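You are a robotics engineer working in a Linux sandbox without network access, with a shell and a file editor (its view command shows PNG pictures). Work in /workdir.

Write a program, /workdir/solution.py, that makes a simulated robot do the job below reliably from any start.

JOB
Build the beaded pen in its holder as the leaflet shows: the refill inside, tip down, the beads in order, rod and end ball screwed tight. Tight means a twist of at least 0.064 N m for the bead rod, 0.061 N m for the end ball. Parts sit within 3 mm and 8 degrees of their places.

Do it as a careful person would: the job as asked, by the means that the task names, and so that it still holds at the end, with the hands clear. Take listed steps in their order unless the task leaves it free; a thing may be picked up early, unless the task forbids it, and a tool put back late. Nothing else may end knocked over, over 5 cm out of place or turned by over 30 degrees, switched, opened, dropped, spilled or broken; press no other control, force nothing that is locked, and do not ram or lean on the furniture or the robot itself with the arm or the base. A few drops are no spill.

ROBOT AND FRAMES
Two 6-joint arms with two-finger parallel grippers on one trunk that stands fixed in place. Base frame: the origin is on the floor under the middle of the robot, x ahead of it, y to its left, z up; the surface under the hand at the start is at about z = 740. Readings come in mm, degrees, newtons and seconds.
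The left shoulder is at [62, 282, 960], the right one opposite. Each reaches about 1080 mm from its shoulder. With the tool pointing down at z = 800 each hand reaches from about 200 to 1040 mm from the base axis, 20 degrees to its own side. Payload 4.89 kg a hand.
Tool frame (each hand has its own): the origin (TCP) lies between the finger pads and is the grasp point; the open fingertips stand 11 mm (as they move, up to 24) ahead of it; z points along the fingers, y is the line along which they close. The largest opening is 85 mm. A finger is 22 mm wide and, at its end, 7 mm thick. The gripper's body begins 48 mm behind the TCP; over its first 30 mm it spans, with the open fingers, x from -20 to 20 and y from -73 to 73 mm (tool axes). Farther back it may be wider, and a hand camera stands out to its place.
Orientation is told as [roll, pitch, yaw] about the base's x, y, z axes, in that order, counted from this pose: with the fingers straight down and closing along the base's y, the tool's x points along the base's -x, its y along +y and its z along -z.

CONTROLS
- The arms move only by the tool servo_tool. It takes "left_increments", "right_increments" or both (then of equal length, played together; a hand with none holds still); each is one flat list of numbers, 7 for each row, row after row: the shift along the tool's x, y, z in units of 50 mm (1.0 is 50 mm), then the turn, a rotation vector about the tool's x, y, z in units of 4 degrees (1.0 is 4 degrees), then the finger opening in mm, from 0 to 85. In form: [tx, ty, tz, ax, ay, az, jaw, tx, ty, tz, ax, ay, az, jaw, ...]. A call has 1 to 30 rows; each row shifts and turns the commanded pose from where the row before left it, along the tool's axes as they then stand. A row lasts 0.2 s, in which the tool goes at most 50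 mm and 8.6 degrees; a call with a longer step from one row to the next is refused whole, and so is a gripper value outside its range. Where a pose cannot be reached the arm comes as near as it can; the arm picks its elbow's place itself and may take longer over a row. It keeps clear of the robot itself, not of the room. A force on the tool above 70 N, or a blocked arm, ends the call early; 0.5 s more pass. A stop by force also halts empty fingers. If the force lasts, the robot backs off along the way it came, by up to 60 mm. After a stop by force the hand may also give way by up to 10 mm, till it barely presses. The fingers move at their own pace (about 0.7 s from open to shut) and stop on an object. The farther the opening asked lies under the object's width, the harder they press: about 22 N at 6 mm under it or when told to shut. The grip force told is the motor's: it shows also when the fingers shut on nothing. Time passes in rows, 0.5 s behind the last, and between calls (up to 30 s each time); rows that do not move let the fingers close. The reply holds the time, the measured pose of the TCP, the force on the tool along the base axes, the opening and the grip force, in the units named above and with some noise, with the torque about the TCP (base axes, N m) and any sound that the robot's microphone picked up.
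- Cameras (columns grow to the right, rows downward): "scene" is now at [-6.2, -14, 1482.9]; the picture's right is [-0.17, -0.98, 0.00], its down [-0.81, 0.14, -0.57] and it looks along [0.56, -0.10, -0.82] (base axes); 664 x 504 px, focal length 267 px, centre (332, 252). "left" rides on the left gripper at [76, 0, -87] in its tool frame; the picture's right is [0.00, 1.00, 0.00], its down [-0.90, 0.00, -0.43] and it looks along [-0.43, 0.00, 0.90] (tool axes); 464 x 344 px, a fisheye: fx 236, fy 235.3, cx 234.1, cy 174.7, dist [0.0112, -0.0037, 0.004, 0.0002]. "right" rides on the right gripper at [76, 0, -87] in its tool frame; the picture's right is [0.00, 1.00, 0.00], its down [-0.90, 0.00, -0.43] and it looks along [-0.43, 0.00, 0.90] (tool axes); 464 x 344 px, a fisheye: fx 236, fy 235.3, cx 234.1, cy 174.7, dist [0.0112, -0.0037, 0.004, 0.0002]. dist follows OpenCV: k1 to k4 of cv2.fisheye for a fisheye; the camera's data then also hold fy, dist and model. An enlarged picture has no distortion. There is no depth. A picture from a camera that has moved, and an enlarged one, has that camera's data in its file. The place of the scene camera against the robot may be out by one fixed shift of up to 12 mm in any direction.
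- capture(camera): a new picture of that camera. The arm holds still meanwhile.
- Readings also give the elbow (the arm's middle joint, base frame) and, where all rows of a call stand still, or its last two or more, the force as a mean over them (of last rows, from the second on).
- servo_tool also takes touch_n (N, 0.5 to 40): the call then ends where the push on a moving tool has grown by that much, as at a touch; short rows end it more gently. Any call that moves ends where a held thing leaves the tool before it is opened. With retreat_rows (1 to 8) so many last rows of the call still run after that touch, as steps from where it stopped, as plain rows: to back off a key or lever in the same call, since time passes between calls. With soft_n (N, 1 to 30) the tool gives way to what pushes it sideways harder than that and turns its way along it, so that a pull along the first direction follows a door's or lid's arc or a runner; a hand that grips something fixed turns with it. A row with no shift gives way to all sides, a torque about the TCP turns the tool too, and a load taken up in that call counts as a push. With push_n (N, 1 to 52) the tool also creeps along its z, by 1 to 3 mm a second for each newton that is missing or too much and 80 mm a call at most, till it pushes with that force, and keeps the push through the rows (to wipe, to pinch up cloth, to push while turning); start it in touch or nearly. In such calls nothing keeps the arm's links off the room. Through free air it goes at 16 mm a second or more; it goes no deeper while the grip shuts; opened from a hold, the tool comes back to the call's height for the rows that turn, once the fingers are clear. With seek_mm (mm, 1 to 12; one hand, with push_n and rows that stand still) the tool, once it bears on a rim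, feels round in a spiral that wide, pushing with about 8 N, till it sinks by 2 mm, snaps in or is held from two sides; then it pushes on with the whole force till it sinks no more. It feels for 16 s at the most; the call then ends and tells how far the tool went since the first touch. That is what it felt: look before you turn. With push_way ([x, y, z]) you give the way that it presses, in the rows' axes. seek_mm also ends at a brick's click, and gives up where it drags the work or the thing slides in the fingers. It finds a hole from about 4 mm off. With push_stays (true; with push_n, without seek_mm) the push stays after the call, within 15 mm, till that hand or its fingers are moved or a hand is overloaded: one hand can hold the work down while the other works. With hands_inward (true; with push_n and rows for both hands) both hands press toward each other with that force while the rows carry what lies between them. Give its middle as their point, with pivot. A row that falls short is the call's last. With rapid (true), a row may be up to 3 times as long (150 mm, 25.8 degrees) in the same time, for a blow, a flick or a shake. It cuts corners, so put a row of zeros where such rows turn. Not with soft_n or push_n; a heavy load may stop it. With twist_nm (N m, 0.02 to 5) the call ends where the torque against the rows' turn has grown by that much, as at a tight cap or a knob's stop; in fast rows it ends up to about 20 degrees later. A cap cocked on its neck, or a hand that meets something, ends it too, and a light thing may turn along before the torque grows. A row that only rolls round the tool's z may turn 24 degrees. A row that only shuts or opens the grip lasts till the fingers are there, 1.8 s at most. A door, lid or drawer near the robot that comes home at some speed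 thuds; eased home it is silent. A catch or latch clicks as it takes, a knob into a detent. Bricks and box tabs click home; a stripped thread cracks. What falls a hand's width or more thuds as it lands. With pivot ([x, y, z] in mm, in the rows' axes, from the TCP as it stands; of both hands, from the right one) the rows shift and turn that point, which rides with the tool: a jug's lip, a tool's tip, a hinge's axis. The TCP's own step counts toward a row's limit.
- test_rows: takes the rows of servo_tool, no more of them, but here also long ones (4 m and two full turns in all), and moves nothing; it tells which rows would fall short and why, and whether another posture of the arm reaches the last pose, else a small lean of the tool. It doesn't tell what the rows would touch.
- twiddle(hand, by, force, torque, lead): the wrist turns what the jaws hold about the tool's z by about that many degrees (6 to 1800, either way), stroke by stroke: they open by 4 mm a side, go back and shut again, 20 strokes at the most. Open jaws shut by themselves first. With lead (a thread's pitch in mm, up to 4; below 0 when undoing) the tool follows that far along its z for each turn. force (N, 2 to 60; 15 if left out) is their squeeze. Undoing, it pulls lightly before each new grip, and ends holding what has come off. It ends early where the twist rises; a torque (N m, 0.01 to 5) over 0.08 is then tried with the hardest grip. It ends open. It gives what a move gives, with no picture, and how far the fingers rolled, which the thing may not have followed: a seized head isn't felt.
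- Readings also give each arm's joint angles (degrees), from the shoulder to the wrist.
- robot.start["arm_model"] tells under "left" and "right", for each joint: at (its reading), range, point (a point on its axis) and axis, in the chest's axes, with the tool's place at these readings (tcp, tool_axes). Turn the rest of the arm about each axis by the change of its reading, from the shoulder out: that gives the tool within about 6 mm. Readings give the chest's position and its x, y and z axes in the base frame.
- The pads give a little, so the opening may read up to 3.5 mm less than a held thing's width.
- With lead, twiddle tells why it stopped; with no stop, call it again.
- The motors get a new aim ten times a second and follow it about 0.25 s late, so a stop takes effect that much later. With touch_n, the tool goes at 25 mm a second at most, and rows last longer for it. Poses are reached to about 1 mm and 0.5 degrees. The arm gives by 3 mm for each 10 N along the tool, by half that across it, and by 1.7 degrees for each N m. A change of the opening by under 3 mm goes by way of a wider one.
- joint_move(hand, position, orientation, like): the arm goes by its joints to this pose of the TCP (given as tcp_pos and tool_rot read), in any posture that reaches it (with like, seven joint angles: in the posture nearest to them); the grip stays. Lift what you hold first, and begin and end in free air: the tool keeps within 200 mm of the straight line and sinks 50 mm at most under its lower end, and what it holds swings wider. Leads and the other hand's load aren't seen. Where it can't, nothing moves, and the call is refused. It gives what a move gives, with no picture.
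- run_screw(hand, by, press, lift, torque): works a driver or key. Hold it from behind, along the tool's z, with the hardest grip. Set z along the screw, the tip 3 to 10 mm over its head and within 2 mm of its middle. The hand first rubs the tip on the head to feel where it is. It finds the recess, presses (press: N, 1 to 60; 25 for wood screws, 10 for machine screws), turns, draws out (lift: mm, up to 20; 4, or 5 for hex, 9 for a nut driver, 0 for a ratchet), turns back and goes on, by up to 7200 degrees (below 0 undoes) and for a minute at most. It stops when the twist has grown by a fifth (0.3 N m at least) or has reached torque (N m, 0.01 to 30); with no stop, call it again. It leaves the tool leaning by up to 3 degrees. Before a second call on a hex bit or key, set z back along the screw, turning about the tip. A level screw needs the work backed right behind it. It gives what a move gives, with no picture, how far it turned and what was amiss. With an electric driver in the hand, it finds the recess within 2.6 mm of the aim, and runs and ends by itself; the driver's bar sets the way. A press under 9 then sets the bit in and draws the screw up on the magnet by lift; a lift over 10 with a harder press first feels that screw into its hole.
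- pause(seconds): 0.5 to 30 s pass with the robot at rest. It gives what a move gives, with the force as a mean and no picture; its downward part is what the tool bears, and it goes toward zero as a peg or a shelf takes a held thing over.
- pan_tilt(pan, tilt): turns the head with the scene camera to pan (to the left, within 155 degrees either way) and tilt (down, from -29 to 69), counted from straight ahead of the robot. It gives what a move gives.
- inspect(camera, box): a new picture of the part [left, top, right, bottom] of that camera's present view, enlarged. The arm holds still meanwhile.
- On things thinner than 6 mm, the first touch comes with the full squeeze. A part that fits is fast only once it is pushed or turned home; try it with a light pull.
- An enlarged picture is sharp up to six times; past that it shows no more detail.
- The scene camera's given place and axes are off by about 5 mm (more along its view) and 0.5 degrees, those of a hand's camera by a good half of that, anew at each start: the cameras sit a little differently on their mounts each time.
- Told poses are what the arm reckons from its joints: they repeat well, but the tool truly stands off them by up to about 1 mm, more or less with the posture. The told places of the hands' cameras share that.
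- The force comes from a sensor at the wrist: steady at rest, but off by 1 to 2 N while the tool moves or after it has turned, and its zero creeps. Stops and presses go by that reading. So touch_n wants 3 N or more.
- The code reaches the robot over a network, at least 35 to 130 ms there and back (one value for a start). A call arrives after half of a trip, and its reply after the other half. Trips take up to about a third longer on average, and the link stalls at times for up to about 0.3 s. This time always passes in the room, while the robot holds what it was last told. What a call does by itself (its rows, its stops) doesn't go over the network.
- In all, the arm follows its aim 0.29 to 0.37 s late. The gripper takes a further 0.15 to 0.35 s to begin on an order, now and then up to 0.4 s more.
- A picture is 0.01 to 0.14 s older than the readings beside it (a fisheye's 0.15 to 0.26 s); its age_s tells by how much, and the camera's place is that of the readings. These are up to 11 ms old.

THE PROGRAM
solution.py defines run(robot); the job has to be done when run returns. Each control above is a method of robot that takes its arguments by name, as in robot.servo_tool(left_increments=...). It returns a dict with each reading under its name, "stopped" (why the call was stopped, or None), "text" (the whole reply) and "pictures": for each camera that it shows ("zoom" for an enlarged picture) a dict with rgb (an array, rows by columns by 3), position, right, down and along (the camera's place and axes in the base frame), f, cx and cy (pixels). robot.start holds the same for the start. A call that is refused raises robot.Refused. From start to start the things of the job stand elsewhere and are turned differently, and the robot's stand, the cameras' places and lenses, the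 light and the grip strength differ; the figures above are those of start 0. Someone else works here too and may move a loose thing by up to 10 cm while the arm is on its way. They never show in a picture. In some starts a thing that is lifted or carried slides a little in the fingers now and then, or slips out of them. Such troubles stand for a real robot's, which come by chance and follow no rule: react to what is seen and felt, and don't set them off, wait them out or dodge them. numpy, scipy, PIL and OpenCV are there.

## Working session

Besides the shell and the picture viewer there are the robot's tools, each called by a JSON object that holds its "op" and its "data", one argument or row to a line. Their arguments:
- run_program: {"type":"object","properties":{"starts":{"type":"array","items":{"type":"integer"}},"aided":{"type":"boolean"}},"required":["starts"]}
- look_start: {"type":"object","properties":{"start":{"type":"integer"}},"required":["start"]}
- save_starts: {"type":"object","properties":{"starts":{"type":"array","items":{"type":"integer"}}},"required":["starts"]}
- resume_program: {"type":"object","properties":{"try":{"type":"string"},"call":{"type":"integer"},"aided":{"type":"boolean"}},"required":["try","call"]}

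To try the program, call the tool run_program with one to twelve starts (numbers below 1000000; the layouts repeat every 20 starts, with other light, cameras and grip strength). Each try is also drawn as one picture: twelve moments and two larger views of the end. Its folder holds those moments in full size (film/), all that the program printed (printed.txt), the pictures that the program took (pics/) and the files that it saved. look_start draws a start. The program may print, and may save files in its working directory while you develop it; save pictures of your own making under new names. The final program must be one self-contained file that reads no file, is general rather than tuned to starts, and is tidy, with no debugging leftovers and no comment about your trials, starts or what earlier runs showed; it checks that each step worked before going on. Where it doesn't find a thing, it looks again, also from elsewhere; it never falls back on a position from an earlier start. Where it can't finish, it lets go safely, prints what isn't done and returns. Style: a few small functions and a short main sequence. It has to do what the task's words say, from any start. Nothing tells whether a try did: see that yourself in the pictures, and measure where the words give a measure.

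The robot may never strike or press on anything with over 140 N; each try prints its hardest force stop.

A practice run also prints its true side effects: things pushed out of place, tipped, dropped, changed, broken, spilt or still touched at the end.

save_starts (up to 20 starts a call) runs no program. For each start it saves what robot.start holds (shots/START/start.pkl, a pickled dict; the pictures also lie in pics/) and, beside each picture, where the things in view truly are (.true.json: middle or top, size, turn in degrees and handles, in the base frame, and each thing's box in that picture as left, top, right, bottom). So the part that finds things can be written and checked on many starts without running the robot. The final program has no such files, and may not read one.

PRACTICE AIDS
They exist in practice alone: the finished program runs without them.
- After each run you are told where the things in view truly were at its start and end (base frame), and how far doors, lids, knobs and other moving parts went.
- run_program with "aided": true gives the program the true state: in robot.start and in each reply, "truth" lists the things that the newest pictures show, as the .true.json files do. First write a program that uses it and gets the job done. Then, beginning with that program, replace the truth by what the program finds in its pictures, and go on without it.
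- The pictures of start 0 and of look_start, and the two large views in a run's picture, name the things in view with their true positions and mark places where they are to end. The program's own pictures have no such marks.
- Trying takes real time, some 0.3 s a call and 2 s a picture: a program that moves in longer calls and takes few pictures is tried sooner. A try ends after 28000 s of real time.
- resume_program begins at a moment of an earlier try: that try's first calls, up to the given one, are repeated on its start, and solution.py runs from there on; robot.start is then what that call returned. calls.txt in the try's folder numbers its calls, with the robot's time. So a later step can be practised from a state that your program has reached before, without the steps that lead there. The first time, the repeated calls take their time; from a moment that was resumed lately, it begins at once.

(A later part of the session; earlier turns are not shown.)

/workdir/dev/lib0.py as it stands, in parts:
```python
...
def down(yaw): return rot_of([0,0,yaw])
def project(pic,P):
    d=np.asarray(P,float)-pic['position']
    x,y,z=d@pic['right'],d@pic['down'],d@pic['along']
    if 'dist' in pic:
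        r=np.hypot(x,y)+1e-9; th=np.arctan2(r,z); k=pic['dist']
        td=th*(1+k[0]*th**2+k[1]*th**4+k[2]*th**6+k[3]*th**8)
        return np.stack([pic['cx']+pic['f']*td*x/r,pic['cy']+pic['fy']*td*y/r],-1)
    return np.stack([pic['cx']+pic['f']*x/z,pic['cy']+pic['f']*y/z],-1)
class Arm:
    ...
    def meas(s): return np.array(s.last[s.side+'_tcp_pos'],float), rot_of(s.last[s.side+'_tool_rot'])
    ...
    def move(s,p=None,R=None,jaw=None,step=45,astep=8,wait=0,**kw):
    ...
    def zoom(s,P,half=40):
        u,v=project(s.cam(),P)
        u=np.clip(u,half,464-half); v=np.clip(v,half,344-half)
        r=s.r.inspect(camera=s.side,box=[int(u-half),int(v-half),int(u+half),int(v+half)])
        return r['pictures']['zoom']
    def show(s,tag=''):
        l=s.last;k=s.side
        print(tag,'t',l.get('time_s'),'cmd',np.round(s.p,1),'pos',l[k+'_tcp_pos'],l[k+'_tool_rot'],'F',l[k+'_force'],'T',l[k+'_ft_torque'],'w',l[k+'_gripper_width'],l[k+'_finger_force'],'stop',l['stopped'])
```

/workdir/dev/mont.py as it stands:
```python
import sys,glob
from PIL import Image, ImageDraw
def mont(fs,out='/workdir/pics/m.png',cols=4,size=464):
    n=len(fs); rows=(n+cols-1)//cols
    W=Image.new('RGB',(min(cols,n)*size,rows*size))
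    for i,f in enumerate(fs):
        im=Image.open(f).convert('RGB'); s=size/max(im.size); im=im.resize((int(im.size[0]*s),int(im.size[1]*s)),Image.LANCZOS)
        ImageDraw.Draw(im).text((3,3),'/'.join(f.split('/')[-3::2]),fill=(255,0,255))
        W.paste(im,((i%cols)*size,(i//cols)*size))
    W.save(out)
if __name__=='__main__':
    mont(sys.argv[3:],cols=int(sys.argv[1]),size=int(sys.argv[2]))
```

{"op": "run_program", "data": {
  "starts": [1,2,3,4,6,7,10,11,13,15,17,19],
  "aided": true
}}

```text
start 1: the program crashed; ended at 8 s after 5 calls; force stops 0; side effects: none; picture: runs/005_start1/film.png
truly, at the start (base frame, mm): pen barrel middle [451.0, 155.0, 785.0], turned -55.0 degrees; ink refill middle [478.0, 119.0, 785.0], turned -55.0 degrees; pink bead middle [568.0, -159.0, 747.0], turned 4.0 degrees; gold spacer middle [634.0, -169.0, 757.0], turned -60.0 degrees; dotted bead middle [480.0, -114.0, 748.0], turned -173.0 degrees; gold spacer middle [724.0, -225.0, 757.0], turned -60.0 degrees; yellow bead middle [519.0, 16.0, 747.0], turned -29.0 degrees; bead rod middle [503.0, 80.0, 790.0], turned -55.0 degrees; end ball middle [657.0, -209.0, 760.0], turned -60.0 degrees; pen parts rack middle [477.0, 118.0, 758.0], turned -55.0 degrees; beaded pen leaflet middle [742.0, 138.0, 873.0], turned -53.0 degrees; purple bead middle [681.0, -250.0, 761.0], turned -60.0 degrees; green tape middle [823.0, -372.0, 749.0], turned -155.0 degrees; eraser middle [876.0, -319.0, 748.0], turned -37.0 degrees; bead board middle [700.0, -184.0, 749.0], turned -60.0 degrees; club box left front ear middle [881.0, -442.0, 741.0], turned to -0.0 degrees (shut 90.0, open 0.0)
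truly, at the end (base frame, mm): pen barrel middle [451.0, 155.0, 785.0], turned -55.0 degrees; ink refill middle [478.0, 119.0, 785.0], turned -55.0 degrees; pink bead middle [568.0, -159.0, 747.0], turned 4.0 degrees; gold spacer middle [634.0, -169.0, 757.0], turned -60.0 degrees; dotted bead middle [480.0, -114.0, 748.0], turned -173.0 degrees; gold spacer middle [724.0, -225.0, 757.0], turned -60.0 degrees; yellow bead middle [519.0, 16.0, 747.0], turned -29.0 degrees; bead rod middle [503.0, 80.0, 790.0], turned -55.0 degrees; end ball middle [657.0, -209.0, 760.0], turned -60.0 degrees
truly, parts that move: club box left front ear turns from 90 (shut) to 0 (open) degrees: -0 at the start, -0 to -0 on the way, -0 at the end; club box left side turns from 90 (shut) to 0 (open) degrees: 0 at the start, 0 to 0 on the way, 0 at the end
Traceback (most recent call last):
  File "solution.py", line 58, in run
    b=T['beaded pen leaflet']['box']
      ~^^^^^^^^^^^^^^^^^^^^^^
KeyError: 'beaded pen leaflet'

start 2: the program crashed; ended at 7 s after 5 calls; force stops 0; side effects: none; picture: runs/005_start2/film.png
truly, at the start (base frame, mm): pen barrel middle [488.0, 197.0, 785.0], turned -67.0 degrees; ink refill middle [507.0, 156.0, 785.0], turned -67.0 degrees; pink bead middle [545.0, 284.0, 747.0], turned -141.0 degrees; dotted bead middle [563.0, 68.0, 748.0], turned 114.0 degrees; bead rod middle [524.0, 113.0, 790.0], turned -67.0 degrees; beaded pen leaflet middle [731.0, 332.0, 873.0], turned -51.0 degrees; green bead middle [696.0, -1.0, 761.0], turned -10.0 degrees; pen parts rack middle [506.0, 156.0, 758.0], turned -67.0 degrees; purple bead middle [780.0, -67.0, 761.0], turned -10.0 degrees; bead board middle [742.0, -9.0,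 749.0], turned -10.0 degrees; green tape middle [823.0, -231.0, 749.0], turned -155.0 degrees
truly, at the end (base frame, mm): pen barrel middle [488.0, 197.0, 785.0], turned -67.0 degrees; ink refill middle [507.0, 156.0, 785.0], turned -67.0 degrees; pink bead middle [545.0, 284.0, 747.0], turned -141.0 degrees; dotted bead middle [563.0, 68.0, 748.0], turned 114.0 degrees; bead rod middle [524.0, 113.0, 790.0], turned -67.0 degrees
Traceback (most recent call last):
  File "solution.py", line 58, in run
    b=T['beaded pen leaflet']['box']
      ~^^^^^^^^^^^^^^^^^^^^^^
KeyError: 'beaded pen leaflet'

start 3: the program crashed; ended at 9 s after 5 calls; force stops 0; side effects: none; picture: runs/005_start3/film.png
truly, at the start (base frame, mm): pen barrel middle [413.0, 25.0, 785.0], turned -41.0 degrees; ink refill middle [449.0, -4.0, 785.0], turned -41.0 degrees; pink bead middle [800.0, -131.0, 747.0], turned -124.0 degrees; gold spacer middle [610.0, -29.0, 757.0], turned -62.0 degrees; dotted bead middle [832.0, -100.0, 748.0], turned 105.0 degrees; gold spacer middle [698.0, -89.0, 757.0], turned -62.0 degrees; yellow bead middle [561.0, 123.0, 747.0], turned -140.0 degrees; bead rod middle [483.0, -35.0, 790.0], turned -41.0 degrees; end ball middle [632.0, -70.0, 760.0], turned -62.0 degrees; purple bead middle [653.0, -112.0, 761.0], turned -62.0 degrees; beaded pen leaflet middle [748.0, 241.0, 873.0], turned -32.0 degrees; bead board middle [676.0, -47.0, 749.0], turned -62.0 degrees; green bead middle [654.0, -6.0, 761.0], turned -62.0 degrees; green tape middle [823.0, -301.0, 749.0], turned -155.0 degrees; eraser middle [876.0, -248.0, 748.0], turned -37.0 degrees; pen parts rack middle [447.0, -4.0, 758.0], turned -41.0 degrees
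truly, at the end (base frame, mm): pen barrel middle [413.0, 25.0, 785.0], turned -41.0 degrees; ink refill middle [449.0, -4.0, 785.0], turned -41.0 degrees; pink bead middle [800.0, -131.0, 747.0], turned -124.0 degrees; gold spacer middle [610.0, -29.0, 757.0], turned -62.0 degrees; dotted bead middle [832.0, -100.0, 748.0], turned 105.0 degrees; yellow bead middle [561.0, 123.0, 747.0], turned -140.0 degrees; bead rod middle [483.0, -35.0, 790.0], turned -41.0 degrees
truly, parts that move: club box left front ear turns from 90 (shut) to 0 (open) degrees: -0 at the start, -0 to -0 on the way, -0 at the end
Traceback (most recent call last):
  File "solution.py", line 58, in run
    b=T['beaded pen leaflet']['box']
      ~^^^^^^^^^^^^^^^^^^^^^^
KeyError: 'beaded pen leaflet'

start 4: the program crashed; ended at 8 s after 5 calls; force stops 0; side effects: none; picture: runs/005_start4/film.png
truly, at the start (base frame, mm): pen barrel middle [472.0, 288.0, 785.0], turned -39.0 degrees; ink refill middle [509.0, 261.0, 785.0], turned -39.0 degrees; pink bead middle [378.0, 111.0, 747.0], turned 151.0 degrees; gold spacer middle [509.0, -25.0, 757.0], turned -55.0 degrees; dotted bead middle [657.0, 91.0, 748.0], turned -107.0 degrees; gold spacer middle [604.0, -73.0, 757.0], turned -55.0 degrees; yellow bead middle [607.0, -153.0, 747.0], turned 43.0 degrees; bead rod middle [544.0, 231.0, 790.0], turned -39.0 degrees; end ball middle [536.0, -63.0, 760.0], turned -55.0 degrees; beaded pen leaflet middle [723.0, 343.0, 873.0], turned -34.0 degrees; purple bead middle [563.0, -102.0, 761.0], turned -55.0 degrees; pen parts rack middle [507.0, 260.0, 758.0], turned -39.0 degrees; bead board middle [577.0, -35.0, 749.0], turned -55.0 degrees; green bead middle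 [550.0, 4.0, 761.0], turned -55.0 degrees; green tape middle [788.0, -266.0, 749.0], turned -155.0 degrees; eraser middle [841.0, -213.0, 748.0], turned -37.0 degrees
truly, at the end (base frame, mm): pen barrel middle [472.0, 288.0, 785.0], turned -39.0 degrees; ink refill middle [509.0, 261.0, 785.0], turned -39.0 degrees; pink bead middle [378.0, 111.0, 747.0], turned 151.0 degrees; gold spacer middle [509.0, -25.0, 757.0], turned -55.0 degrees; dotted bead middle [657.0, 91.0, 748.0], turned -107.0 degrees; gold spacer middle [604.0, -73.0, 757.0], turned -55.0 degrees; yellow bead middle [607.0, -153.0, 747.0], turned 43.0 degrees; bead rod middle [544.0, 231.0, 790.0], turned -39.0 degrees; end ball middle [536.0, -63.0, 760.0], turned -55.0 degrees
Traceback (most recent call last):
  File "solution.py", line 58, in run
    b=T['beaded pen leaflet']['box']
      ~^^^^^^^^^^^^^^^^^^^^^^
KeyError: 'beaded pen leaflet'

start 6: the program crashed; ended at 8 s after 5 calls; force stops 0; side effects: none; picture: runs/005_start6/film.png
truly, at the start (base frame, mm): pen barrel middle [377.0, 268.0, 785.0], turned -96.0 degrees; ink refill middle [373.0, 223.0, 785.0], turned -96.0 degrees; pink bead middle [534.0, -229.0, 747.0], turned 68.0 degrees; gold spacer middle [301.0, 92.0, 757.0], turned -88.0 degrees; dotted bead middle [521.0, 134.0, 748.0], turned -156.0 degrees; gold spacer middle [355.0, 0.0, 757.0], turned -88.0 degrees; yellow bead middle [462.0, -220.0, 747.0], turned 31.0 degrees; bead rod middle [367.0, 177.0, 790.0], turned -96.0 degrees; end ball middle [303.0, 45.0, 760.0], turned -88.0 degrees; beaded pen leaflet middle [725.0, 84.0, 873.0], turned -95.0 degrees; pen parts rack middle [372.0, 224.0, 758.0], turned -96.0 degrees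; notepad middle [519.0, -345.0, 748.0], turned -94.0 degrees; eraser middle [444.0, -345.0, 748.0], turned -82.0 degrees; green bead middle [351.0, 94.0, 761.0], turned -88.0 degrees; green tape middle [369.0, -345.0, 749.0], turned 160.0 degrees; bead board middle [353.0, 47.0, 749.0], turned -88.0 degrees
truly, at the end (base frame, mm): pen barrel middle [377.0, 268.0, 785.0], turned -96.0 degrees; ink refill middle [373.0, 223.0, 785.0], turned -96.0 degrees; pink bead middle [534.0, -229.0, 747.0], turned 68.0 degrees; gold spacer middle [301.0, 92.0, 757.0], turned -88.0 degrees; dotted bead middle [521.0, 134.0, 748.0], turned -156.0 degrees; gold spacer middle [355.0, 0.0, 757.0], turned -88.0 degrees; yellow bead middle [462.0, -220.0, 747.0], turned 31.0 degrees; bead rod middle [367.0, 177.0, 790.0], turned -96.0 degrees; end ball middle [303.0, 45.0, 760.0], turned -88.0 degrees
truly, parts that move: club box left back ear turns from 90 (shut) to 0 (open) degrees: 0 at the start, 0 to 0 on the way, 0 at the end; club box left side turns from 90 (shut) to 0 (open) degrees: 0 at the start, 0 to 0 on the way, 0 at the end; club box left lid wing turns from 90 (shut) to 0 (open) degrees: 0 at the start, 0 to 0 on the way, 0 at the end; club box left front ear turns from 90 (shut) to 0 (open) degrees: -0 at the start, -0 to -0 on the way, -0 at the end
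Traceback (most recent call last):
  File "solution.py", line 58, in run
    b=T['beaded pen leaflet']['box']
      ~^^^^^^^^^^^^^^^^^^^^^^
KeyError: 'beaded pen leaflet'

start 7: the program crashed; ended at 8 s after 5 calls; force stops 0; side effects: none; picture: runs/005_start7/film.png
truly, at the start (base frame, mm): pen barrel middle [638.0, 203.0, 785.0], turned -68.0 degrees; ink refill middle [656.0, 161.0, 785.0], turned -68.0 degrees; pink bead middle [784.0, -89.0, 755.0], turned -100.0 degrees; gold spacer middle [717.0, -143.0, 757.0], turned -62.0 degrees; dotted bead middle [779.0, 47.0, 748.0], turned 171.0 degrees; yellow bead middle [795.0, -245.0, 747.0], turned 162.0 degrees; bead rod middle [673.0, 117.0, 790.0], turned -68.0 degrees; end ball middle [738.0, -185.0, 760.0], turned -62.0 degrees; pen parts rack middle [655.0, 161.0, 758.0], turned -68.0 degrees; purple bead middle [760.0, -226.0, 761.0], turned -62.0 degrees; beaded pen leaflet middle [872.0, 262.0, 873.0], turned -33.0 degrees; bead board middle [783.0, -161.0, 749.0], turned -62.0 degrees; green bead middle [761.0, -120.0, 761.0], turned -62.0 degrees; green tape middle [929.0, -337.0, 749.0], turned -155.0 degrees; club box left front ear middle [987.0, -407.0, 741.0], turned to -0.0 degrees (shut 90.0, open 0.0); eraser middle [982.0, -284.0, 748.0], turned -37.0 degrees
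truly, at the end (base frame, mm): pen barrel middle [638.0, 203.0, 785.0], turned -68.0 degrees; ink refill middle [656.0, 161.0, 785.0], turned -68.0 degrees; pink bead middle [784.0, -89.0, 755.0], turned -100.0 degrees; gold spacer middle [717.0, -143.0, 757.0], turned -62.0 degrees; dotted bead middle [779.0, 47.0, 748.0], turned 171.0 degrees; yellow bead middle [795.0, -245.0, 747.0], turned 162.0 degrees; bead rod middle [673.0, 117.0, 790.0], turned -68.0 degrees; end ball middle [738.0, -185.0, 760.0], turned -62.0 degrees
truly, parts that move: club box left front ear turns from 90 (shut) to 0 (open) degrees: -0 at the start, -0 to -0 on the way, -0 at the end
Traceback (most recent call last):
  File "solution.py", line 58, in run
    b=T['beaded pen leaflet']['box']
      ~^^^^^^^^^^^^^^^^^^^^^^
KeyError: 'beaded pen leaflet'

start 10: the program crashed; ended at 8 s after 5 calls; force stops 0; side effects: none; picture: runs/005_start10/film.png
truly, at the start (base frame, mm): pen barrel middle [389.0, 89.0, 785.0], turned -22.0 degrees; ink refill middle [432.0, 73.0, 785.0], turned -22.0 degrees; pink bead middle [737.0, 36.0, 748.0], turned 79.0 degrees; gold spacer middle [579.0, -28.0, 757.0], turned -45.0 degrees; dotted bead middle [722.0, -155.0, 748.0], turned 118.0 degrees; gold spacer middle [681.0, -59.0, 757.0], turned -45.0 degrees; yellow bead middle [503.0, 75.0, 748.0], turned -55.0 degrees; bead rod middle [474.0, 54.0, 790.0], turned -22.0 degrees; end ball middle [612.0, -62.0, 760.0], turned -45.0 degrees; beaded pen leaflet middle [736.0, 227.0, 873.0], turned -37.0 degrees; green tape middle [788.0, -266.0, 749.0], turned -155.0 degrees; club box left front ear middle [846.0, -336.0, 741.0], turned to -0.0 degrees (shut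 90.0, open 0.0); eraser middle [841.0, -213.0, 748.0], turned -37.0 degrees; purple bead middle [645.0, -95.0, 761.0], turned -45.0 degrees; club box left side middle [904.0, -278.0, 741.0], turned to 0.0 degrees (shut 90.0, open 0.0); club box inner wall middle [892.0, -451.0, 741.0], turned to -0.0 degrees (shut 90.0, open 0.0)
truly, at the end (base frame, mm): pen barrel middle [389.0, 89.0, 785.0], turned -22.0 degrees; ink refill middle [432.0, 73.0, 785.0], turned -22.0 degrees; pink bead middle [737.0, 36.0, 748.0], turned 79.0 degrees; gold spacer middle [579.0, -28.0, 757.0], turned -45.0 degrees; dotted bead middle [722.0, -155.0, 748.0], turned 118.0 degrees; gold spacer middle [681.0, -59.0, 757.0], turned -45.0 degrees; yellow bead middle [503.0, 75.0, 748.0], turned -55.0 degrees; bead rod middle [474.0, 54.0, 790.0], turned -22.0 degrees; end ball middle [612.0, -62.0, 760.0], turned -45.0 degrees
truly, parts that move: club box left front ear turns from 90 (shut) to 0 (open) degrees: -0 at the start, -0 to -0 on the way, -0 at the end; club box left side turns from 90 (shut) to 0 (open) degrees: 0 at the start, 0 to 0 on the way, 0 at the end; club box inner wall turns from 90 (shut) to 0 (open) degrees: -0 at the start, -0 to -0 on the way, -0 at the end; club box wall top turns from 90 (shut) to 0 (open) degrees: -0 at the start, -0 to -0 on the way, -0 at the end
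Traceback (most recent call last):
  File "solution.py", line 58, in run
    b=T['beaded pen leaflet']['box']
      ~^^^^^^^^^^^^^^^^^^^^^^
KeyError: 'beaded pen leaflet'

start 11: the program crashed; ended at 8 s after 5 calls; force stops 0; side effects: none; picture: runs/005_start11/film.png
truly, at the start (base frame, mm): pen barrel middle [393.0, 169.0, 785.0], turned -75.0 degrees; ink refill middle [406.0, 125.0, 785.0], turned -75.0 degrees; pink bead middle [332.0, -149.0, 747.0], turned -124.0 degrees; gold spacer middle [433.0, 5.0, 757.0], turned -86.0 degrees; dotted bead middle [544.0, 98.0, 748.0], turned -165.0 degrees; gold spacer middle [489.0, -86.0, 757.0], turned -86.0 degrees; yellow bead middle [329.0, -25.0, 747.0], turned 30.0 degrees; bead rod middle [417.0, 80.0, 790.0], turned -75.0 degrees; end ball middle [436.0, -42.0, 760.0], turned -86.0 degrees; beaded pen leaflet middle [757.0, 137.0, 873.0], turned -91.0 degrees; pen parts rack middle [405.0, 125.0, 758.0], turned -75.0 degrees; blue ribbon spool middle [809.0, -235.0, 754.0], turned 90.0 degrees; purple bead middle [439.0, -89.0, 761.0], turned -86.0 degrees; green bead middle [483.0, 8.0, 761.0], turned -86.0 degrees; bead board middle [486.0, -39.0, 749.0], turned -86.0 degrees; notepad middle [519.0, -345.0, 748.0], turned -94.0 degrees
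truly, at the end (base frame, mm): pen barrel middle [393.0, 169.0, 785.0], turned -75.0 degrees; ink refill middle [406.0, 125.0, 785.0], turned -75.0 degrees; pink bead middle [332.0, -149.0, 747.0], turned -124.0 degrees; gold spacer middle [433.0, 5.0, 757.0], turned -86.0 degrees; dotted bead middle [544.0, 98.0, 748.0], turned -165.0 degrees; gold spacer middle [489.0, -86.0, 757.0], turned -86.0 degrees; yellow bead middle [329.0, -25.0, 747.0], turned 30.0 degrees; bead rod middle [417.0, 80.0, 790.0], turned -75.0 degrees; end ball middle [436.0, -42.0, 760.0], turned -86.0 degrees
Traceback (most recent call last):
  File "solution.py", line 58, in run
    b=T['beaded pen leaflet']['box']
      ~^^^^^^^^^^^^^^^^^^^^^^
KeyError: 'beaded pen leaflet'

start 13: the program crashed; ended at 8 s after 5 calls; force stops 0; side effects: none; picture: runs/005_start13/film.png
truly, at the start (base frame, mm): pen barrel middle [444.0, -39.0, 785.0], turned -61.0 degrees; ink refill middle [467.0, -79.0, 785.0], turned -61.0 degrees; pink bead middle [348.0, -449.0, 747.0], turned 90.0 degrees; gold spacer middle [398.0, -433.0, 757.0], turned -81.0 degrees; dotted bead middle [560.0, -355.0, 748.0], turned 141.0 degrees; gold spacer middle [463.0, -517.0, 757.0], turned -81.0 degrees; yellow bead middle [343.0, -370.0, 747.0], turned -16.0 degrees; bead rod middle [489.0, -120.0, 790.0], turned -61.0 degrees; end ball middle [406.0, -479.0, 760.0], turned -81.0 degrees; purple bead middle [413.0, -525.0, 761.0], turned -81.0 degrees; green tape middle [369.0, -695.0, 749.0], turned 160.0 degrees; eraser middle [444.0, -695.0, 748.0], turned -82.0 degrees; notepad middle [519.0, -695.0, 748.0], turned -94.0 degrees; bead board middle [455.0, -471.0, 749.0],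 turned -81.0 degrees; green bead middle [447.0, -425.0, 761.0], turned -81.0 degrees; club box left side middle [443.0, -786.0, 741.0], turned to 0.0 degrees (shut 90.0, open 0.0)
truly, at the end (base frame, mm): pen barrel middle [444.0, -39.0, 785.0], turned -61.0 degrees; ink refill middle [467.0, -79.0, 785.0], turned -61.0 degrees; pink bead middle [348.0, -449.0, 747.0], turned 90.0 degrees; gold spacer middle [398.0, -433.0, 757.0], turned -81.0 degrees; dotted bead middle [560.0, -355.0, 748.0], turned 141.0 degrees; gold spacer middle [463.0, -517.0, 757.0], turned -81.0 degrees; yellow bead middle [343.0, -370.0, 747.0], turned -16.0 degrees; bead rod middle [489.0, -120.0, 790.0], turned -61.0 degrees; end ball middle [406.0, -479.0, 760.0], turned -81.0 degrees; purple bead middle [413.0, -525.0, 761.0], turned -81.0 degrees
truly, parts that move: club box left side turns from 90 (shut) to 0 (open) degrees: 0 at the start, 0 to 0 on the way, 0 at the end
Traceback (most recent call last):
  File "solution.py", line 58, in run
    b=T['beaded pen leaflet']['box']
      ~^^^^^^^^^^^^^^^^^^^^^^
KeyError: 'beaded pen leaflet'

start 15: the program crashed; ended at 8 s after 5 calls; force stops 0; side effects: none; picture: runs/005_start15/film.png
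truly, at the start (base frame, mm): pen barrel middle [421.0, 217.0, 785.0], turned -32.0 degrees; ink refill middle [461.0, 194.0, 785.0], turned -32.0 degrees; pink bead middle [674.0, -12.0, 747.0], turned -105.0 degrees; gold spacer middle [620.0, -131.0, 757.0], turned -31.0 degrees; dotted bead middle [496.0, -117.0, 748.0], turned -97.0 degrees; gold spacer middle [726.0, -136.0, 757.0], turned -31.0 degrees; yellow bead middle [810.0, -39.0, 748.0], turned -49.0 degrees; bead rod middle [499.0, 168.0, 790.0], turned -32.0 degrees; end ball middle [660.0, -155.0, 760.0], turned -31.0 degrees; beaded pen leaflet middle [687.0, 225.0, 873.0], turned -49.0 degrees; pen parts rack middle [459.0, 193.0, 758.0], turned -32.0 degrees; purple bead middle [701.0, -179.0, 761.0], turned -31.0 degrees; green bead middle [645.0, -88.0, 761.0], turned -31.0 degrees; bead board middle [686.0, -112.0, 749.0], turned -31.0 degrees; green tape middle [788.0, -337.0, 749.0], turned -155.0 degrees
truly, at the end (base frame, mm): pen barrel middle [421.0, 217.0, 785.0], turned -32.0 degrees; ink refill middle [461.0, 194.0, 785.0], turned -32.0 degrees; pink bead middle [674.0, -12.0, 747.0], turned -105.0 degrees; gold spacer middle [620.0, -131.0, 757.0], turned -31.0 degrees; dotted bead middle [496.0, -117.0, 748.0], turned -97.0 degrees; gold spacer middle [726.0, -136.0, 757.0], turned -31.0 degrees; yellow bead middle [810.0, -39.0, 748.0], turned -49.0 degrees; bead rod middle [499.0, 168.0, 790.0], turned -32.0 degrees; end ball middle [660.0, -155.0, 760.0], turned -31.0 degrees
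Traceback (most recent call last):
  File "solution.py", line 58, in run
    b=T['beaded pen leaflet']['box']
      ~^^^^^^^^^^^^^^^^^^^^^^
KeyError: 'beaded pen leaflet'

start 17: the program crashed; ended at 8 s after 5 calls; force stops 0; side effects: none; picture: runs/005_start17/film.png
truly, at the start (base frame, mm): pen barrel middle [334.0, 141.0, 785.0], turned -36.0 degrees; ink refill middle [372.0, 115.0, 785.0], turned -36.0 degrees; pink bead middle [855.0, -36.0, 748.0], turned 121.0 degrees; gold spacer middle [628.0, -8.0, 757.0], turned -75.0 degrees; dotted bead middle [560.0, 139.0, 756.0], turned 130.0 degrees; yellow bead middle [499.0, 24.0, 747.0], turned 79.0 degrees; bead rod middle [409.0, 86.0, 790.0], turned -36.0 degrees; end ball middle [641.0, -53.0, 760.0], turned -75.0 degrees; beaded pen leaflet middle [703.0, 268.0, 873.0], turned -47.0 degrees; purple bead middle [653.0, -99.0, 761.0], turned -75.0 degrees; green bead middle [677.0, 5.0, 761.0], turned -75.0 degrees; bead board middle [689.0, -40.0, 749.0], turned -75.0 degrees; green tape middle [788.0, -266.0, 749.0], turned -155.0 degrees; pen parts rack middle [371.0, 114.0, 758.0], turned -36.0 degrees; eraser middle [841.0, -213.0, 748.0], turned -37.0 degrees; notepad middle [894.0, -160.0, 748.0], turned -49.0 degrees
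truly, at the end (base frame, mm): pen barrel middle [334.0, 141.0, 785.0], turned -36.0 degrees; ink refill middle [372.0, 115.0, 785.0], turned -36.0 degrees; pink bead middle [855.0, -36.0, 748.0], turned 121.0 degrees; gold spacer middle [628.0, -8.0, 757.0], turned -75.0 degrees; dotted bead middle [560.0, 139.0, 756.0], turned 130.0 degrees; yellow bead middle [499.0, 24.0, 747.0], turned 79.0 degrees; bead rod middle [409.0, 86.0, 790.0], turned -36.0 degrees; end ball middle [641.0, -53.0, 760.0], turned -75.0 degrees
Traceback (most recent call last):
  File "solution.py", line 58, in run
    b=T['beaded pen leaflet']['box']
      ~^^^^^^^^^^^^^^^^^^^^^^
KeyError: 'beaded pen leaflet'

start 19: the program crashed; ended at 7 s after 5 calls; force stops 0; side effects: none; picture: runs/005_start19/film.png
truly, at the start (base frame, mm): pen barrel middle [475.0, 124.0, 785.0], turned -76.0 degrees; ink refill middle [487.0, 80.0, 785.0], turned -76.0 degrees; pink bead middle [896.0, -70.0, 747.0], turned 7.0 degrees; gold spacer middle [668.0, -115.0, 757.0], turned -45.0 degrees; dotted bead middle [804.0, -47.0, 748.0], turned 120.0 degrees; yellow bead middle [552.0, -60.0, 747.0], turned 27.0 degrees; bead rod middle [498.0, 35.0, 790.0], turned -76.0 degrees; beaded pen leaflet middle [808.0, 284.0, 873.0], turned -62.0 degrees; pen parts rack middle [486.0, 81.0, 758.0], turned -76.0 degrees; purple bead middle [735.0, -181.0, 761.0], turned -45.0 degrees; green bead middle [703.0, -80.0, 761.0], turned -45.0 degrees; bead board middle [737.0, -113.0, 749.0], turned -45.0 degrees
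truly, at the end (base frame, mm): pen barrel middle [475.0, 124.0, 785.0], turned -76.0 degrees; ink refill middle [487.0, 80.0, 785.0], turned -76.0 degrees; pink bead middle [896.0, -70.0, 747.0], turned 7.0 degrees; gold spacer middle [668.0, -115.0, 757.0], turned -45.0 degrees; dotted bead middle [804.0, -47.0, 748.0], turned 120.0 degrees; yellow bead middle [552.0, -60.0, 747.0], turned 27.0 degrees; bead rod middle [498.0, 35.0, 790.0], turned -76.0 degrees
Traceback (most recent call last):
  File "solution.py", line 58, in run
    b=T['beaded pen leaflet']['box']
      ~^^^^^^^^^^^^^^^^^^^^^^
KeyError: 'beaded pen leaflet'
```

```bash
cd /workdir; cat > dev/ana.py <<'E'
import json,numpy as np,cv2,glob,sys
sys.path.insert(0,'/workdir/dev')
def load(f):
    f=f.replace('.png','').replace('.json','')
    d=json.load(open(f+'.json'))
    for k in ('position','right','down','along','dist'):
        if k in d: d[k]=np.array(d[k],float)
    d['rgb']=cv2.imread(f+'.png')[:,:,::-1].copy()
    return d
def ray(p,u,v):
    d=p['along']+p['right']*(u-p['cx'])/p['f']+p['down']*(v-p['cy'])/p['f']
    return d/np.linalg.norm(d)
def onz(p,u,v,z):
    d=ray(p,u,v); return p['position']+d*(z-p['position'][2])/d[2]
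def tri(obs):
    A=np.zeros((3,3));b=np.zeros(3)
    for p,u,v in obs:
        d=ray(p,u,v);M=np.eye(3)-np.outer(d,d);A+=M;b+=M@p['position']
    return np.linalg.solve(A,b)
E
python3 -c "
from dev.ana import *
a=load('runs/004_start0/pics/003_zoom');b=load('runs/004_start0/pics/020_zoom')
P=tri([(a,199,212),(b,157,215)]);print(P)
print(np.linalg.norm(onz(b,53,212,P[2])-onz(b,262,212,P[2])))
"
cat > dev/e3.py <<'E'
def tilted(yaw,pitch=0,roll=0):
    return down(yaw)@Rot.from_euler('yx',[pitch,roll],degrees=True).as_matrix()
def run(robot):
    L=Arm(robot,'left'); R=Arm(robot,'right')
    L.move([480,400,1120])
    H=np.array([578,18,786.])
    R.move([500,-30,950],down(0),wait=1)
    log=[]
    for yaw,pitch,roll,off in [(0,0,0,(0,0,50)),(-45,0,0,(0,0,50)),(-90,0,0,(0,0,50)),(0,0,0,(0,0,50)),(45,0,0,(0,0,50)),(90,0,0,(0,0,50)),(45,0,0,(0,0,25)),(45,0,0,(0,0,90)),(45,0,0,(60,0,40)),(45,0,0,(0,25,50)),(45,0,0,(0,-25,50)),(45,20,0,(0,0,50)),(45,-20,0,(0,0,50)),(45,0,20,(0,0,60)),(45,0,-20,(0,0,60)),(0,0,0,(0,0,50))]:
        M=tilted(yaw,pitch,roll)
        R.move(H-M@np.array(off),M,wait=2); R.show()
        pic=R.zoom(H,38); log.append((pic,R.meas()))
    pickle.dump(log,open('calib.pkl','wb'))
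    # pick each rack part and show it to the left camera
    R.move([R.p[0],R.p[1],930])
    L.move([300,330,1050],tilted(-60,0))
    for name,P,w in [('barrel',(405,130,808),13),('refill',(432,93,812),6)]:
        R.move([P[0],P[1],900],down(35),jaw=40)
        R.move([P[0],P[1],P[2]+18],wait=1); R.show(name)
        R.move(jaw=w-6,wait=2); R.show('grip')
        R.zoom(R.p+[0,0,-30],60)
        R.move(R.p+[0,0,70],wait=1);R.show('lift')
        R.zoom(R.p+[0,0,-40],60)
        R.zoom(R.p+[0,0,-70],38)
        p0=R.p.copy()
        R.move(R.p+[0,0,30]); R.move([420,-20,R.p[2]],tilted(0,0))
        R.move([420,-20,1000],tilted(0,-40),wait=1); R.show('show')
        Q=R.p+R.R@[0,0,55]
        u,v=project(robot.start['pictures']['scene'],Q)
        robot.inspect(camera='scene',box=[int(u-55),int(v-42),int(u+55),int(v+42)])
        R.move([420,-20,930],tilted(35,0)); R.move(p0+[0,0,30]); R.move(p0)
        R.move(p0-[0,0,69],touch_n=6); R.show('back')
        R.move(jaw=40,wait=2); R.move(R.p+[0,0,80])
E
cat dev/lib0.py dev/e3.py > solution.py
```

```text
[597.31751185   3.25612664 797.05389079]
32.91538524237053
```

```bash
cd /workdir; sed -i 's/H=np.array(\[578,18,786.\])/H=np.array([596,4,794.])/' dev/e3.py; cat dev/lib0.py dev/e3.py > solution.py
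```

```text
(no output)
```

{"op": "run_program", "data": {
  "starts": [0],
  "aided": true
}}

```text
start 0: the program ran to its end; ended at 87 s after 70 calls; force stops 0; side effects: none; picture: runs/006_start0/film.png
truly, at the start (base frame, mm): pen barrel middle [405.0, 130.0, 785.0], turned -55.0 degrees; ink refill middle [432.0, 93.0, 785.0], turned -55.0 degrees; pink bead middle [567.0, -33.0, 747.0], turned 28.0 degrees; gold spacer middle [557.0, -190.0, 757.0], turned -26.0 degrees; dotted bead middle [579.0, 131.0, 748.0], turned 146.0 degrees; gold spacer middle [664.0, -185.0, 757.0], turned -26.0 degrees; yellow bead middle [742.0, -17.0, 747.0], turned -17.0 degrees; bead rod middle [458.0, 54.0, 790.0], turned -55.0 degrees; end ball middle [600.0, -210.0, 760.0], turned -26.0 degrees; purple bead middle [642.0, -230.0, 761.0], turned -26.0 degrees; green bead middle [579.0, -145.0, 761.0], turned -26.0 degrees; beaded pen leaflet middle [794.0, 142.0, 873.0], turned -48.0 degrees; bead board middle [621.0, -165.0, 749.0], turned -26.0 degrees; green tape middle [823.0, -372.0, 749.0], turned -155.0 degrees; pen parts rack middle [431.0, 93.0, 758.0], turned -55.0 degrees; eraser middle [876.0, -319.0, 748.0], turned -37.0 degrees
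truly, at the end (base frame, mm): pen barrel middle [405.0, 130.0, 785.0], turned -55.0 degrees; ink refill middle [432.0, 93.0, 785.0], turned -55.0 degrees; pink bead middle [567.0, -33.0, 747.0], turned 28.0 degrees; gold spacer middle [557.0, -190.0, 757.0], turned -26.0 degrees; dotted bead middle [579.0, 131.0, 748.0], turned 146.0 degrees; gold spacer middle [664.0, -185.0, 757.0], turned -26.0 degrees; yellow bead middle [742.0, -17.0, 747.0], turned -17.0 degrees; bead rod middle [458.0, 54.0, 790.0], turned -55.0 degrees; end ball middle [600.0, -210.0, 760.0], turned -26.0 degrees; pen parts rack middle [431.0, 93.0, 758.0], turned -55.0 degrees; green bead middle [579.0, -145.0, 761.0], turned -26.0 degrees; bead board middle [621.0, -165.0, 749.0], turned -26.0 degrees; beaded pen leaflet middle [794.0, 142.0, 873.0], turned -48.0 degrees; purple bead middle [642.0, -230.0, 761.0], turned -26.0 degrees
None
 t 24.6 cmd [638.4  46.4 834. ] pos [638.8, 46.4, 834.1] [0.1, 0.0, 44.9] F [1.5, 1.9, -1.5] T [-0.28, 0.18, -0.06] w 85.1 0.0 stop None
 t 26.2 cmd [613.7 -13.7 844. ] pos [613.7, -14.2, 844.0] [0.1, 0.0, 44.9] F [1.8, 2.7, -2.2] T [-0.37, 0.24, -0.07] w 85.1 0.2 stop None
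 t 27.7 cmd [578.3  21.7 844. ] pos [578.0, 21.6, 844.6] [0.1, 0.0, 44.9] F [2.2, 1.9, -2.1] T [-0.26, 0.27, -0.06] w 85.1 0.0 stop None
 t 29.5 cmd [608.1  16.1 841. ] pos [608.6, 16.3, 841.4] [-0.1, 19.9, 44.8] F [0.4, 2.0, -2.9] T [-0.38, 0.13, -0.01] w 85.1 0.0 stop None
 t 31.7 cmd [583.9  -8.1 841. ] pos [584.2, -8.1, 841.4] [-0.2, -20.1, 44.9] F [3.6, 2.1, -0.5] T [-0.25, 0.45, -0.03] w 85.1 0.1 stop None
 t 33.7 cmd [581.5  18.5 850.4] pos [581.4, 18.6, 850.3] [-20.2, 0.0, 45.0] F [2.3, 1.5, -2.6] T [-0.33, 0.2, -0.2] w 85.1 0.1 stop None
 t 35.9 cmd [610.5 -10.5 850.4] pos [610.4, -10.2, 850.2] [19.7, -0.1, 45.2] F [2.5, 2.8, -2.5] T [-0.25, 0.39, 0.12] w 85.1 0.0 stop None
 t 38.5 cmd [596.   4. 844.] pos [596.1, 4.2, 844.6] [-0.1, -0.1, 0.0] F [1.6, -0.9, -0.5] T [0.12, 0.22, 0.01] w 85.1 0.0 stop None
barrel t 46.0 cmd [405. 130. 826.] pos [405.3, 130.1, 826.1] [0.1, 0.1, 35.0] F [1.6, 1.9, -1.8] T [-0.28, 0.21, -0.03] w 40.3 0.0 stop None
grip t 47.9 cmd [405. 130. 826.] pos [405.4, 130.1, 826.1] [0.1, 0.1, 35.0] F [1.8, 1.6, -1.7] T [-0.22, 0.25, -0.04] w 12.9 13.1 stop None
lift t 49.3 cmd [405. 130. 896.] pos [405.2, 129.8, 895.9] [0.1, 0.2, 35.0] F [1.6, 1.0, -1.8] T [-0.15, 0.2, -0.06] w 12.9 12.9 stop None
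show t 54.0 cmd [ 420.  -20. 1000.] pos [420.6, -19.9, 1000.0] [0.0, -40.0, 0.1] F [2.4, -0.7, 2.1] T [0.05, 0.47, 0.02] w 12.9 13.6 stop None
back t 62.1 cmd [405. 130. 827.] pos [405.6, 130.6, 827.4] [-0.1, 0.1, 34.9] F [0.1, -0.7, 0.0] T [0.11, 0.01, 0.01] w 12.9 13.4 stop None
refill t 67.6 cmd [432.  93. 830.] pos [432.5, 93.2, 830.2] [-0.1, 0.1, 34.9] F [0.4, -0.4, 0.3] T [0.07, 0.06, 0.0] w 40.3 0.1 stop None
grip t 69.6 cmd [432.  93. 830.] pos [432.5, 93.2, 830.2] [-0.1, 0.1, 34.9] F [0.0, -0.2, 0.5] T [0.05, 0.04, 0.0] w 5.6 20.3 stop None
lift t 70.9 cmd [432.  93. 900.] pos [432.4, 93.2, 900.5] [-0.1, 0.2, 34.9] F [0.0, -0.7, -1.0] T [0.1, 0.0, -0.03] w 5.6 19.7 stop None
show t 75.6 cmd [ 420.  -20. 1000.] pos [420.1, -20.1, 1000.4] [-0.1, -40.1, -0.1] F [0.7, -2.8, 3.6] T [0.27, 0.41, 0.26] w 5.6 20.1 stop None
back t 83.5 cmd [432.  93. 831.] pos [432.3, 93.2, 831.6] [0.0, 0.0, 35.1] F [0.3, 0.3, -0.2] T [-0.04, 0.05, -0.01] w 5.6 19.4 stop None
```

```bash
cd /workdir; ls runs/006_start0 runs/006_start0/pics | grep -v json | tr '\n' ' '; python3 dev/mont.py 4 464 $(ls runs/006_start0/pics/*.png | grep -v 000_ | tail -8)
```

```text
runs/006_start0: calib.pkl calls.txt film film.png pics printed.txt solution.py  runs/006_start0/pics: 000_left.png 000_right.png 000_scene.png 005_zoom.png 007_zoom.png 009_zoom.png 012_zoom.png 014_zoom.png 016_zoom.png 019_zoom.png 021_zoom.png 023_zoom.png 025_zoom.png 028_zoom.png 030_zoom.png 032_zoom.png 035_zoom.png 037_zoom.png 039_zoom.png 047_zoom.png 049_zoom.png 050_zoom.png 055_zoom.png 068_zoom.png 070_zoom.png 071_zoom.png 076_zoom.png 
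```

View /workdir/pics/m.png

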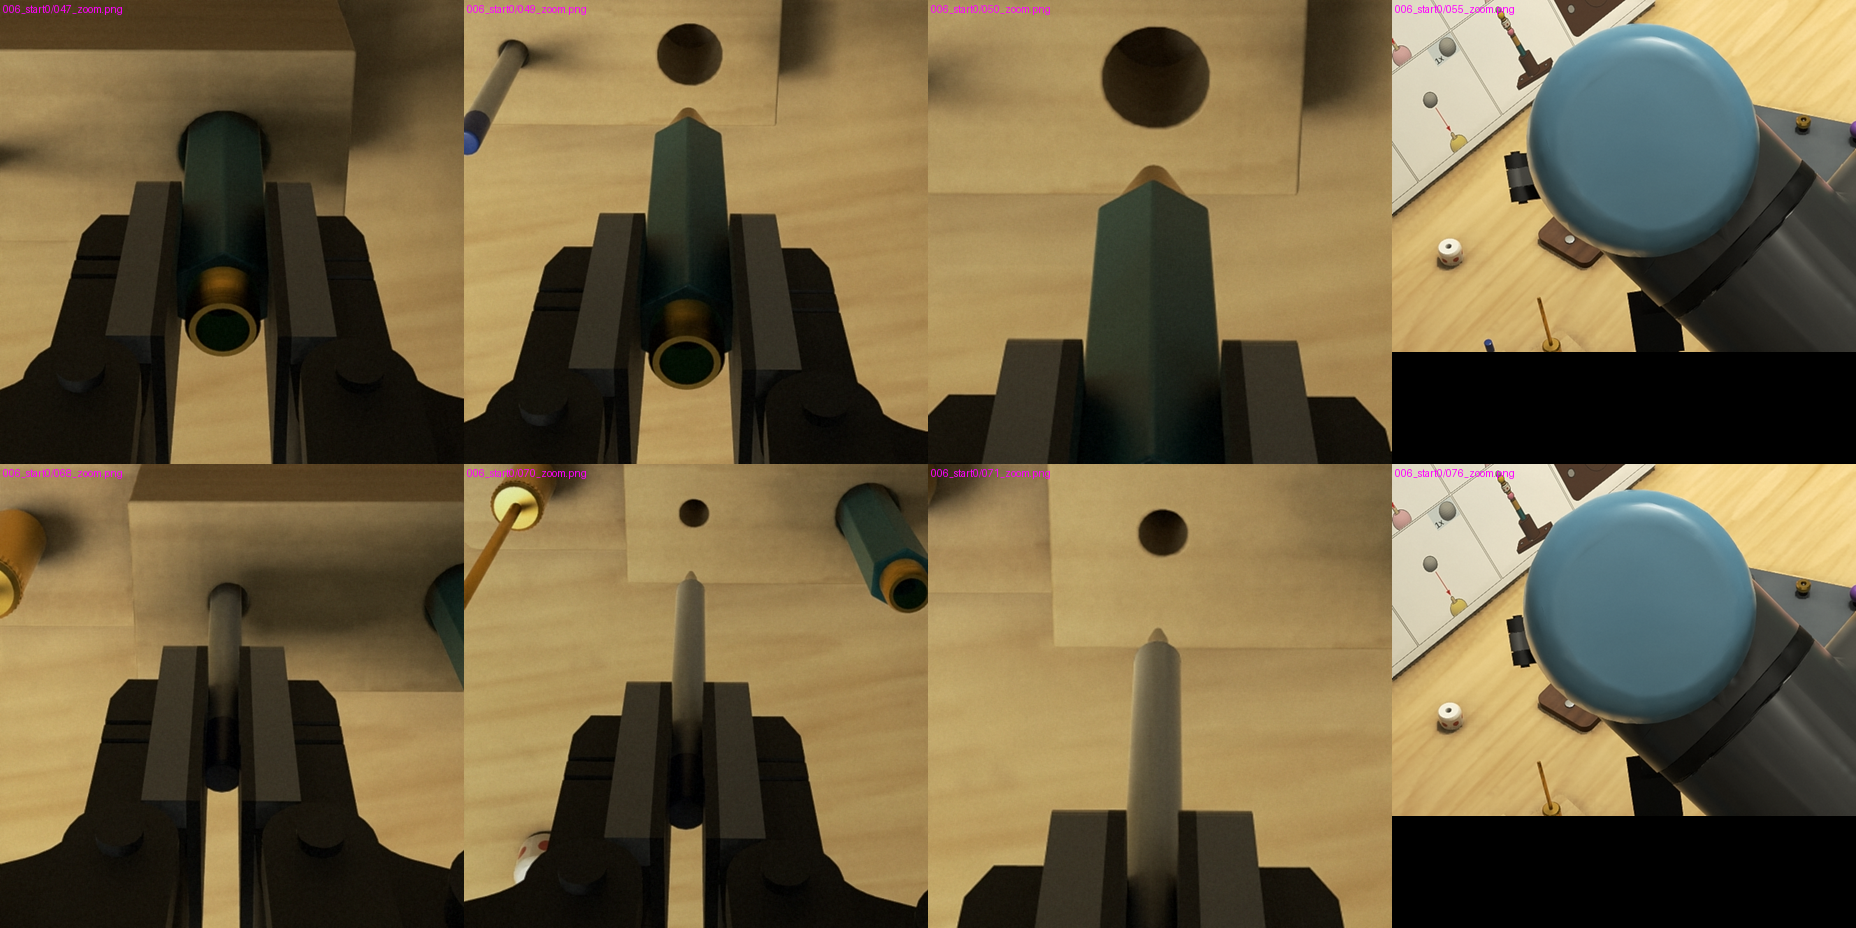

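```bash
cd /workdir; cat > dev/cal1.py <<'E'
import pickle,numpy as np,cv2,sys
from scipy.optimize import least_squares
from scipy.ndimage import map_coordinates
from scipy.spatial.transform import Rotation as Rot
log=pickle.load(open(sys.argv[1],'rb'))
def proj(pic,Rt,c,P):
    pos=pic['position']+Rt@c[:3]; A=np.array([pic['right'],pic['down'],pic['along']]).T@Rot.from_rotvec(c[3:6]/100).as_matrix()
    d=(P-pos)@A
    return np.stack([pic['cx']+pic['f']*d[:,0]/d[:,2],pic['cy']+pic['f']*d[:,1]/d[:,2]],1)
def model(x):
    H=x[:3];a=np.linspace(0,2*np.pi,60,endpoint=False)
    P=[H+x[4]*np.c_[np.cos(a),np.sin(a),0*a]];T=[np.c_[-np.sin(a),np.cos(a),0*a]]
    for k in range(6):
        b=x[3]+k*np.pi/3;n=np.array([np.cos(b),np.sin(b),0]);t=np.array([-n[1],n[0],0])
        s=np.linspace(-2.5,2.5,10)[:,None];P.append(H+x[5]*n+s*t);T.append(t+0*s)
    return np.vstack(P),np.vstack(T)
# init from dark blob
cs=[]
for pic,(p,R) in log:
    g=cv2.GaussianBlur(pic['rgb'].astype(np.float32).sum(2),(0,0),2)
    n,lab,st,ce=cv2.connectedComponentsWithStats((g<32).astype(np.uint8))
    i=1+np.argmin([np.hypot(*(ce[j]-232))+(1e3 if st[j,4]<1000 else 0) for j in range(1,n)]); cs.append(ce[i])
def r0(x): return np.concatenate([proj(pic,R,x[3:],x[None,:3])[0]-c for (pic,(p,R)),c in zip(log,cs)]+[x[3:]*.1])
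s=least_squares(r0,np.r_[596,4,794,np.zeros(6)],loss='soft_l1');print(s.x.round(2),np.abs(s.fun).max())
best=None
def edges(x,rng):
    P,T=model(x);E=[]
    for pic,(p,R) in log:
        a=proj(pic,R,x[6:],P);b=proj(pic,R,x[6:],P+T*.1);t=b-a;t/=np.linalg.norm(t,axis=1)[:,None];n=np.c_[-t[:,1],t[:,0]]
        im=cv2.GaussianBlur(pic['rgb'].astype(np.float32),(0,0),1)
        s=np.arange(-rng,rng+.01,.25);q=a[:,None]+n[:,None]*s[None,:,None]
        v=np.stack([map_coordinates(im[...,k],[q[...,1],q[...,0]],order=1,mode='nearest') for k in range(3)],-1)
        g=np.linalg.norm(v[:,8:]-v[:,:-8],axis=2);j=g.argmax(1)
        E.append((a+n*s[4:-4][j][:,None],n,g.max(1)))
    return E
for a0 in np.radians(np.arange(0,60,10)):
    x=np.r_[s.x[:3],a0,16,6.8,s.x[3:]];sc=np.mean([e[2][60:].mean() for e in edges(x,4)])
    if best is None or sc>best[0]: best=(sc,x)
x=best[1]
for rng in (12,8,4,3):
    E=edges(x,rng)
    def res(x):
        P,T=model(x);return np.concatenate([((proj(pic,R,x[6:],P)-e[0])*e[1]).sum(1) for (pic,(p,R)),e in zip(log,E)])
    s=least_squares(res,x,loss='cauchy');x=s.x;print(rng,x.round(3),np.degrees(x[3]),np.median(np.abs(s.fun)))
# per-view residual shift
for (pic,(p,R)),e in zip(log,E):
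    def res(d):
        P,T=model(x);return ((proj(pic,R,x[6:],P+np.r_[d,0])-e[0])*e[1]).sum(1)
    s=least_squares(res,[0,0],loss='cauchy');print(s.x.round(2),np.median(np.abs(s.fun)).round(2),pic['f'],pic['age_s'])
E
python3 dev/cal1.py runs/006_start0/calib.pkl
```

```text
[ 6.0041e+02  5.8800e+00  7.9344e+02 -4.9300e+00  2.0400e+00  7.8000e-01
  1.2000e+00 -9.2000e-01  7.9000e-01] 16.301817699150405
12 [ 6.00121e+02  6.06700e+00  7.93673e+02  2.59000e-01  1.67220e+01
  6.91600e+00 -2.49500e+00  7.59000e-01 -2.77000e-01  3.88000e-01
 -7.20000e-02 -4.19000e-01] 14.826746190896046 0.8918277969617595
8 [ 6.00105e+02  6.07300e+00  7.93682e+02  2.62000e-01  1.67490e+01
  6.89800e+00 -2.22400e+00  2.01000e-01 -4.19000e-01  2.85000e-01
  2.50000e-01 -6.98000e-01] 14.983144450714152 0.8105092995205252
4 [ 6.00108e+02  6.07300e+00  7.93683e+02  2.60000e-01  1.67490e+01
  6.90000e+00 -2.22400e+00  2.00000e-01 -4.47000e-01  2.93000e-01
  2.49000e-01 -7.27000e-01] 14.913513192044416 0.7576464955622978
3 [ 6.0011e+02  6.0720e+00  7.9367e+02  2.6100e-01  1.6751e+01  6.9020e+00
 -2.2070e+00  1.8900e-01 -4.3000e-01  2.8300e-01  2.5100e-01 -7.3300e-01] 14.938279063197339 0.7507185301108126
[ 0.1  -0.07] 0.62 1404.3 0.225
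[ 0.03 -0.01] 0.54 1404.3 0.242
[-0.04 -0.03] 0.69 1404.3 0.249
[-0.15 -0.07] 0.63 1404.3 0.229
[-0.08  0.14] 0.64 1404.3 0.236
[0.05 0.01] 0.57 1404.3 0.233
[ 0.01 -0.05] 0.76 1379.1 0.24
[0.06 0.01] 0.4 1408.9 0.25
[ 0.04 -0.04] 1.05 1267.8 0.225
[-0.02  0.05] 0.48 1368.0 0.244
[-0.03 -0.02] 0.51 1370.2 0.254
[-0.01  0.11] 1.05 1406.6 0.239
[-0.08  0.01] 0.59 1406.6 0.23
[ 0.02 -0.09] 0.67 1411.2 0.248
[-0.06 -0.07] 0.42 1411.2 0.245
[0.17 0.19] 0.3 1404.3 0.252
```

```bash
cd /workdir; cat > dev/e4.py <<'E'
def tilted(yaw,pitch=0,roll=0):
    return down(yaw)@Rot.from_euler('yx',[pitch,roll],degrees=True).as_matrix()
def run(robot):
    L=Arm(robot,'left'); R=Arm(robot,'right')
    L.move([480,400,1120])
    H=np.array([600.1,6.07,793.7])
    def side(P,yaw,half=50,d=60,pitch=-50):
        M=tilted(yaw,pitch); P=np.array(P,float)
        R.move([*R.p[:2],max(R.p[2],930)],jaw=85)
        q=P-M@np.array([10,0,d])
        R.move([*q[:2],max(q[2],930)],M); R.move(q,M,wait=2); R.show('side'); return R.zoom(P,half)
    side([458,54,795],35,75,70,-35); R.zoom([458,54,760],38); R.zoom([458,54,825],38); R.zoom([432,93,810],45); R.zoom([405,130,810],45)
    side([557,-190,760],-26,38,70,-35); R.zoom([600,-210,760],38); R.zoom([579,-145,760],38)
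    side([567,-33,747],35,38,80,-35); R.zoom(H-[0,0,25],60)
    side([579,131,748],35,38,80,-35)
    R.move([*R.p[:2],930]); R.move([405,130,930],down(35),jaw=40)
    R.move([405,130,822],wait=1); R.move(jaw=0,wait=2); R.show('grip')
    R.move([405,130,900]); R.move([H[0],H[1],900],down(44.9),wait=1);R.move([H[0],H[1],873],wait=2); R.show('above')
    R.zoom(H,45)
    for dz in (10,10,10,10,10,10):
        r=R.move(R.p-[0,0,dz],touch_n=6); R.show('in')
        if r['stopped']: print(r['text']); break
    R.zoom(H,45)
    R.move(jaw=40,wait=2); R.show('rel'); R.move(R.p+[0,0,40],wait=1); r=robot.capture(camera='right'); print([t for t in r['truth'] if 'barrel' in t['name']] if isinstance(r['truth'],list) else r['truth'])
    R.zoom(H+[0,0,30],38)
    side(H+[0,0,20],45,60,70,-35)
E
cat dev/lib0.py dev/e4.py > solution.py
```

```text
(no output)
```

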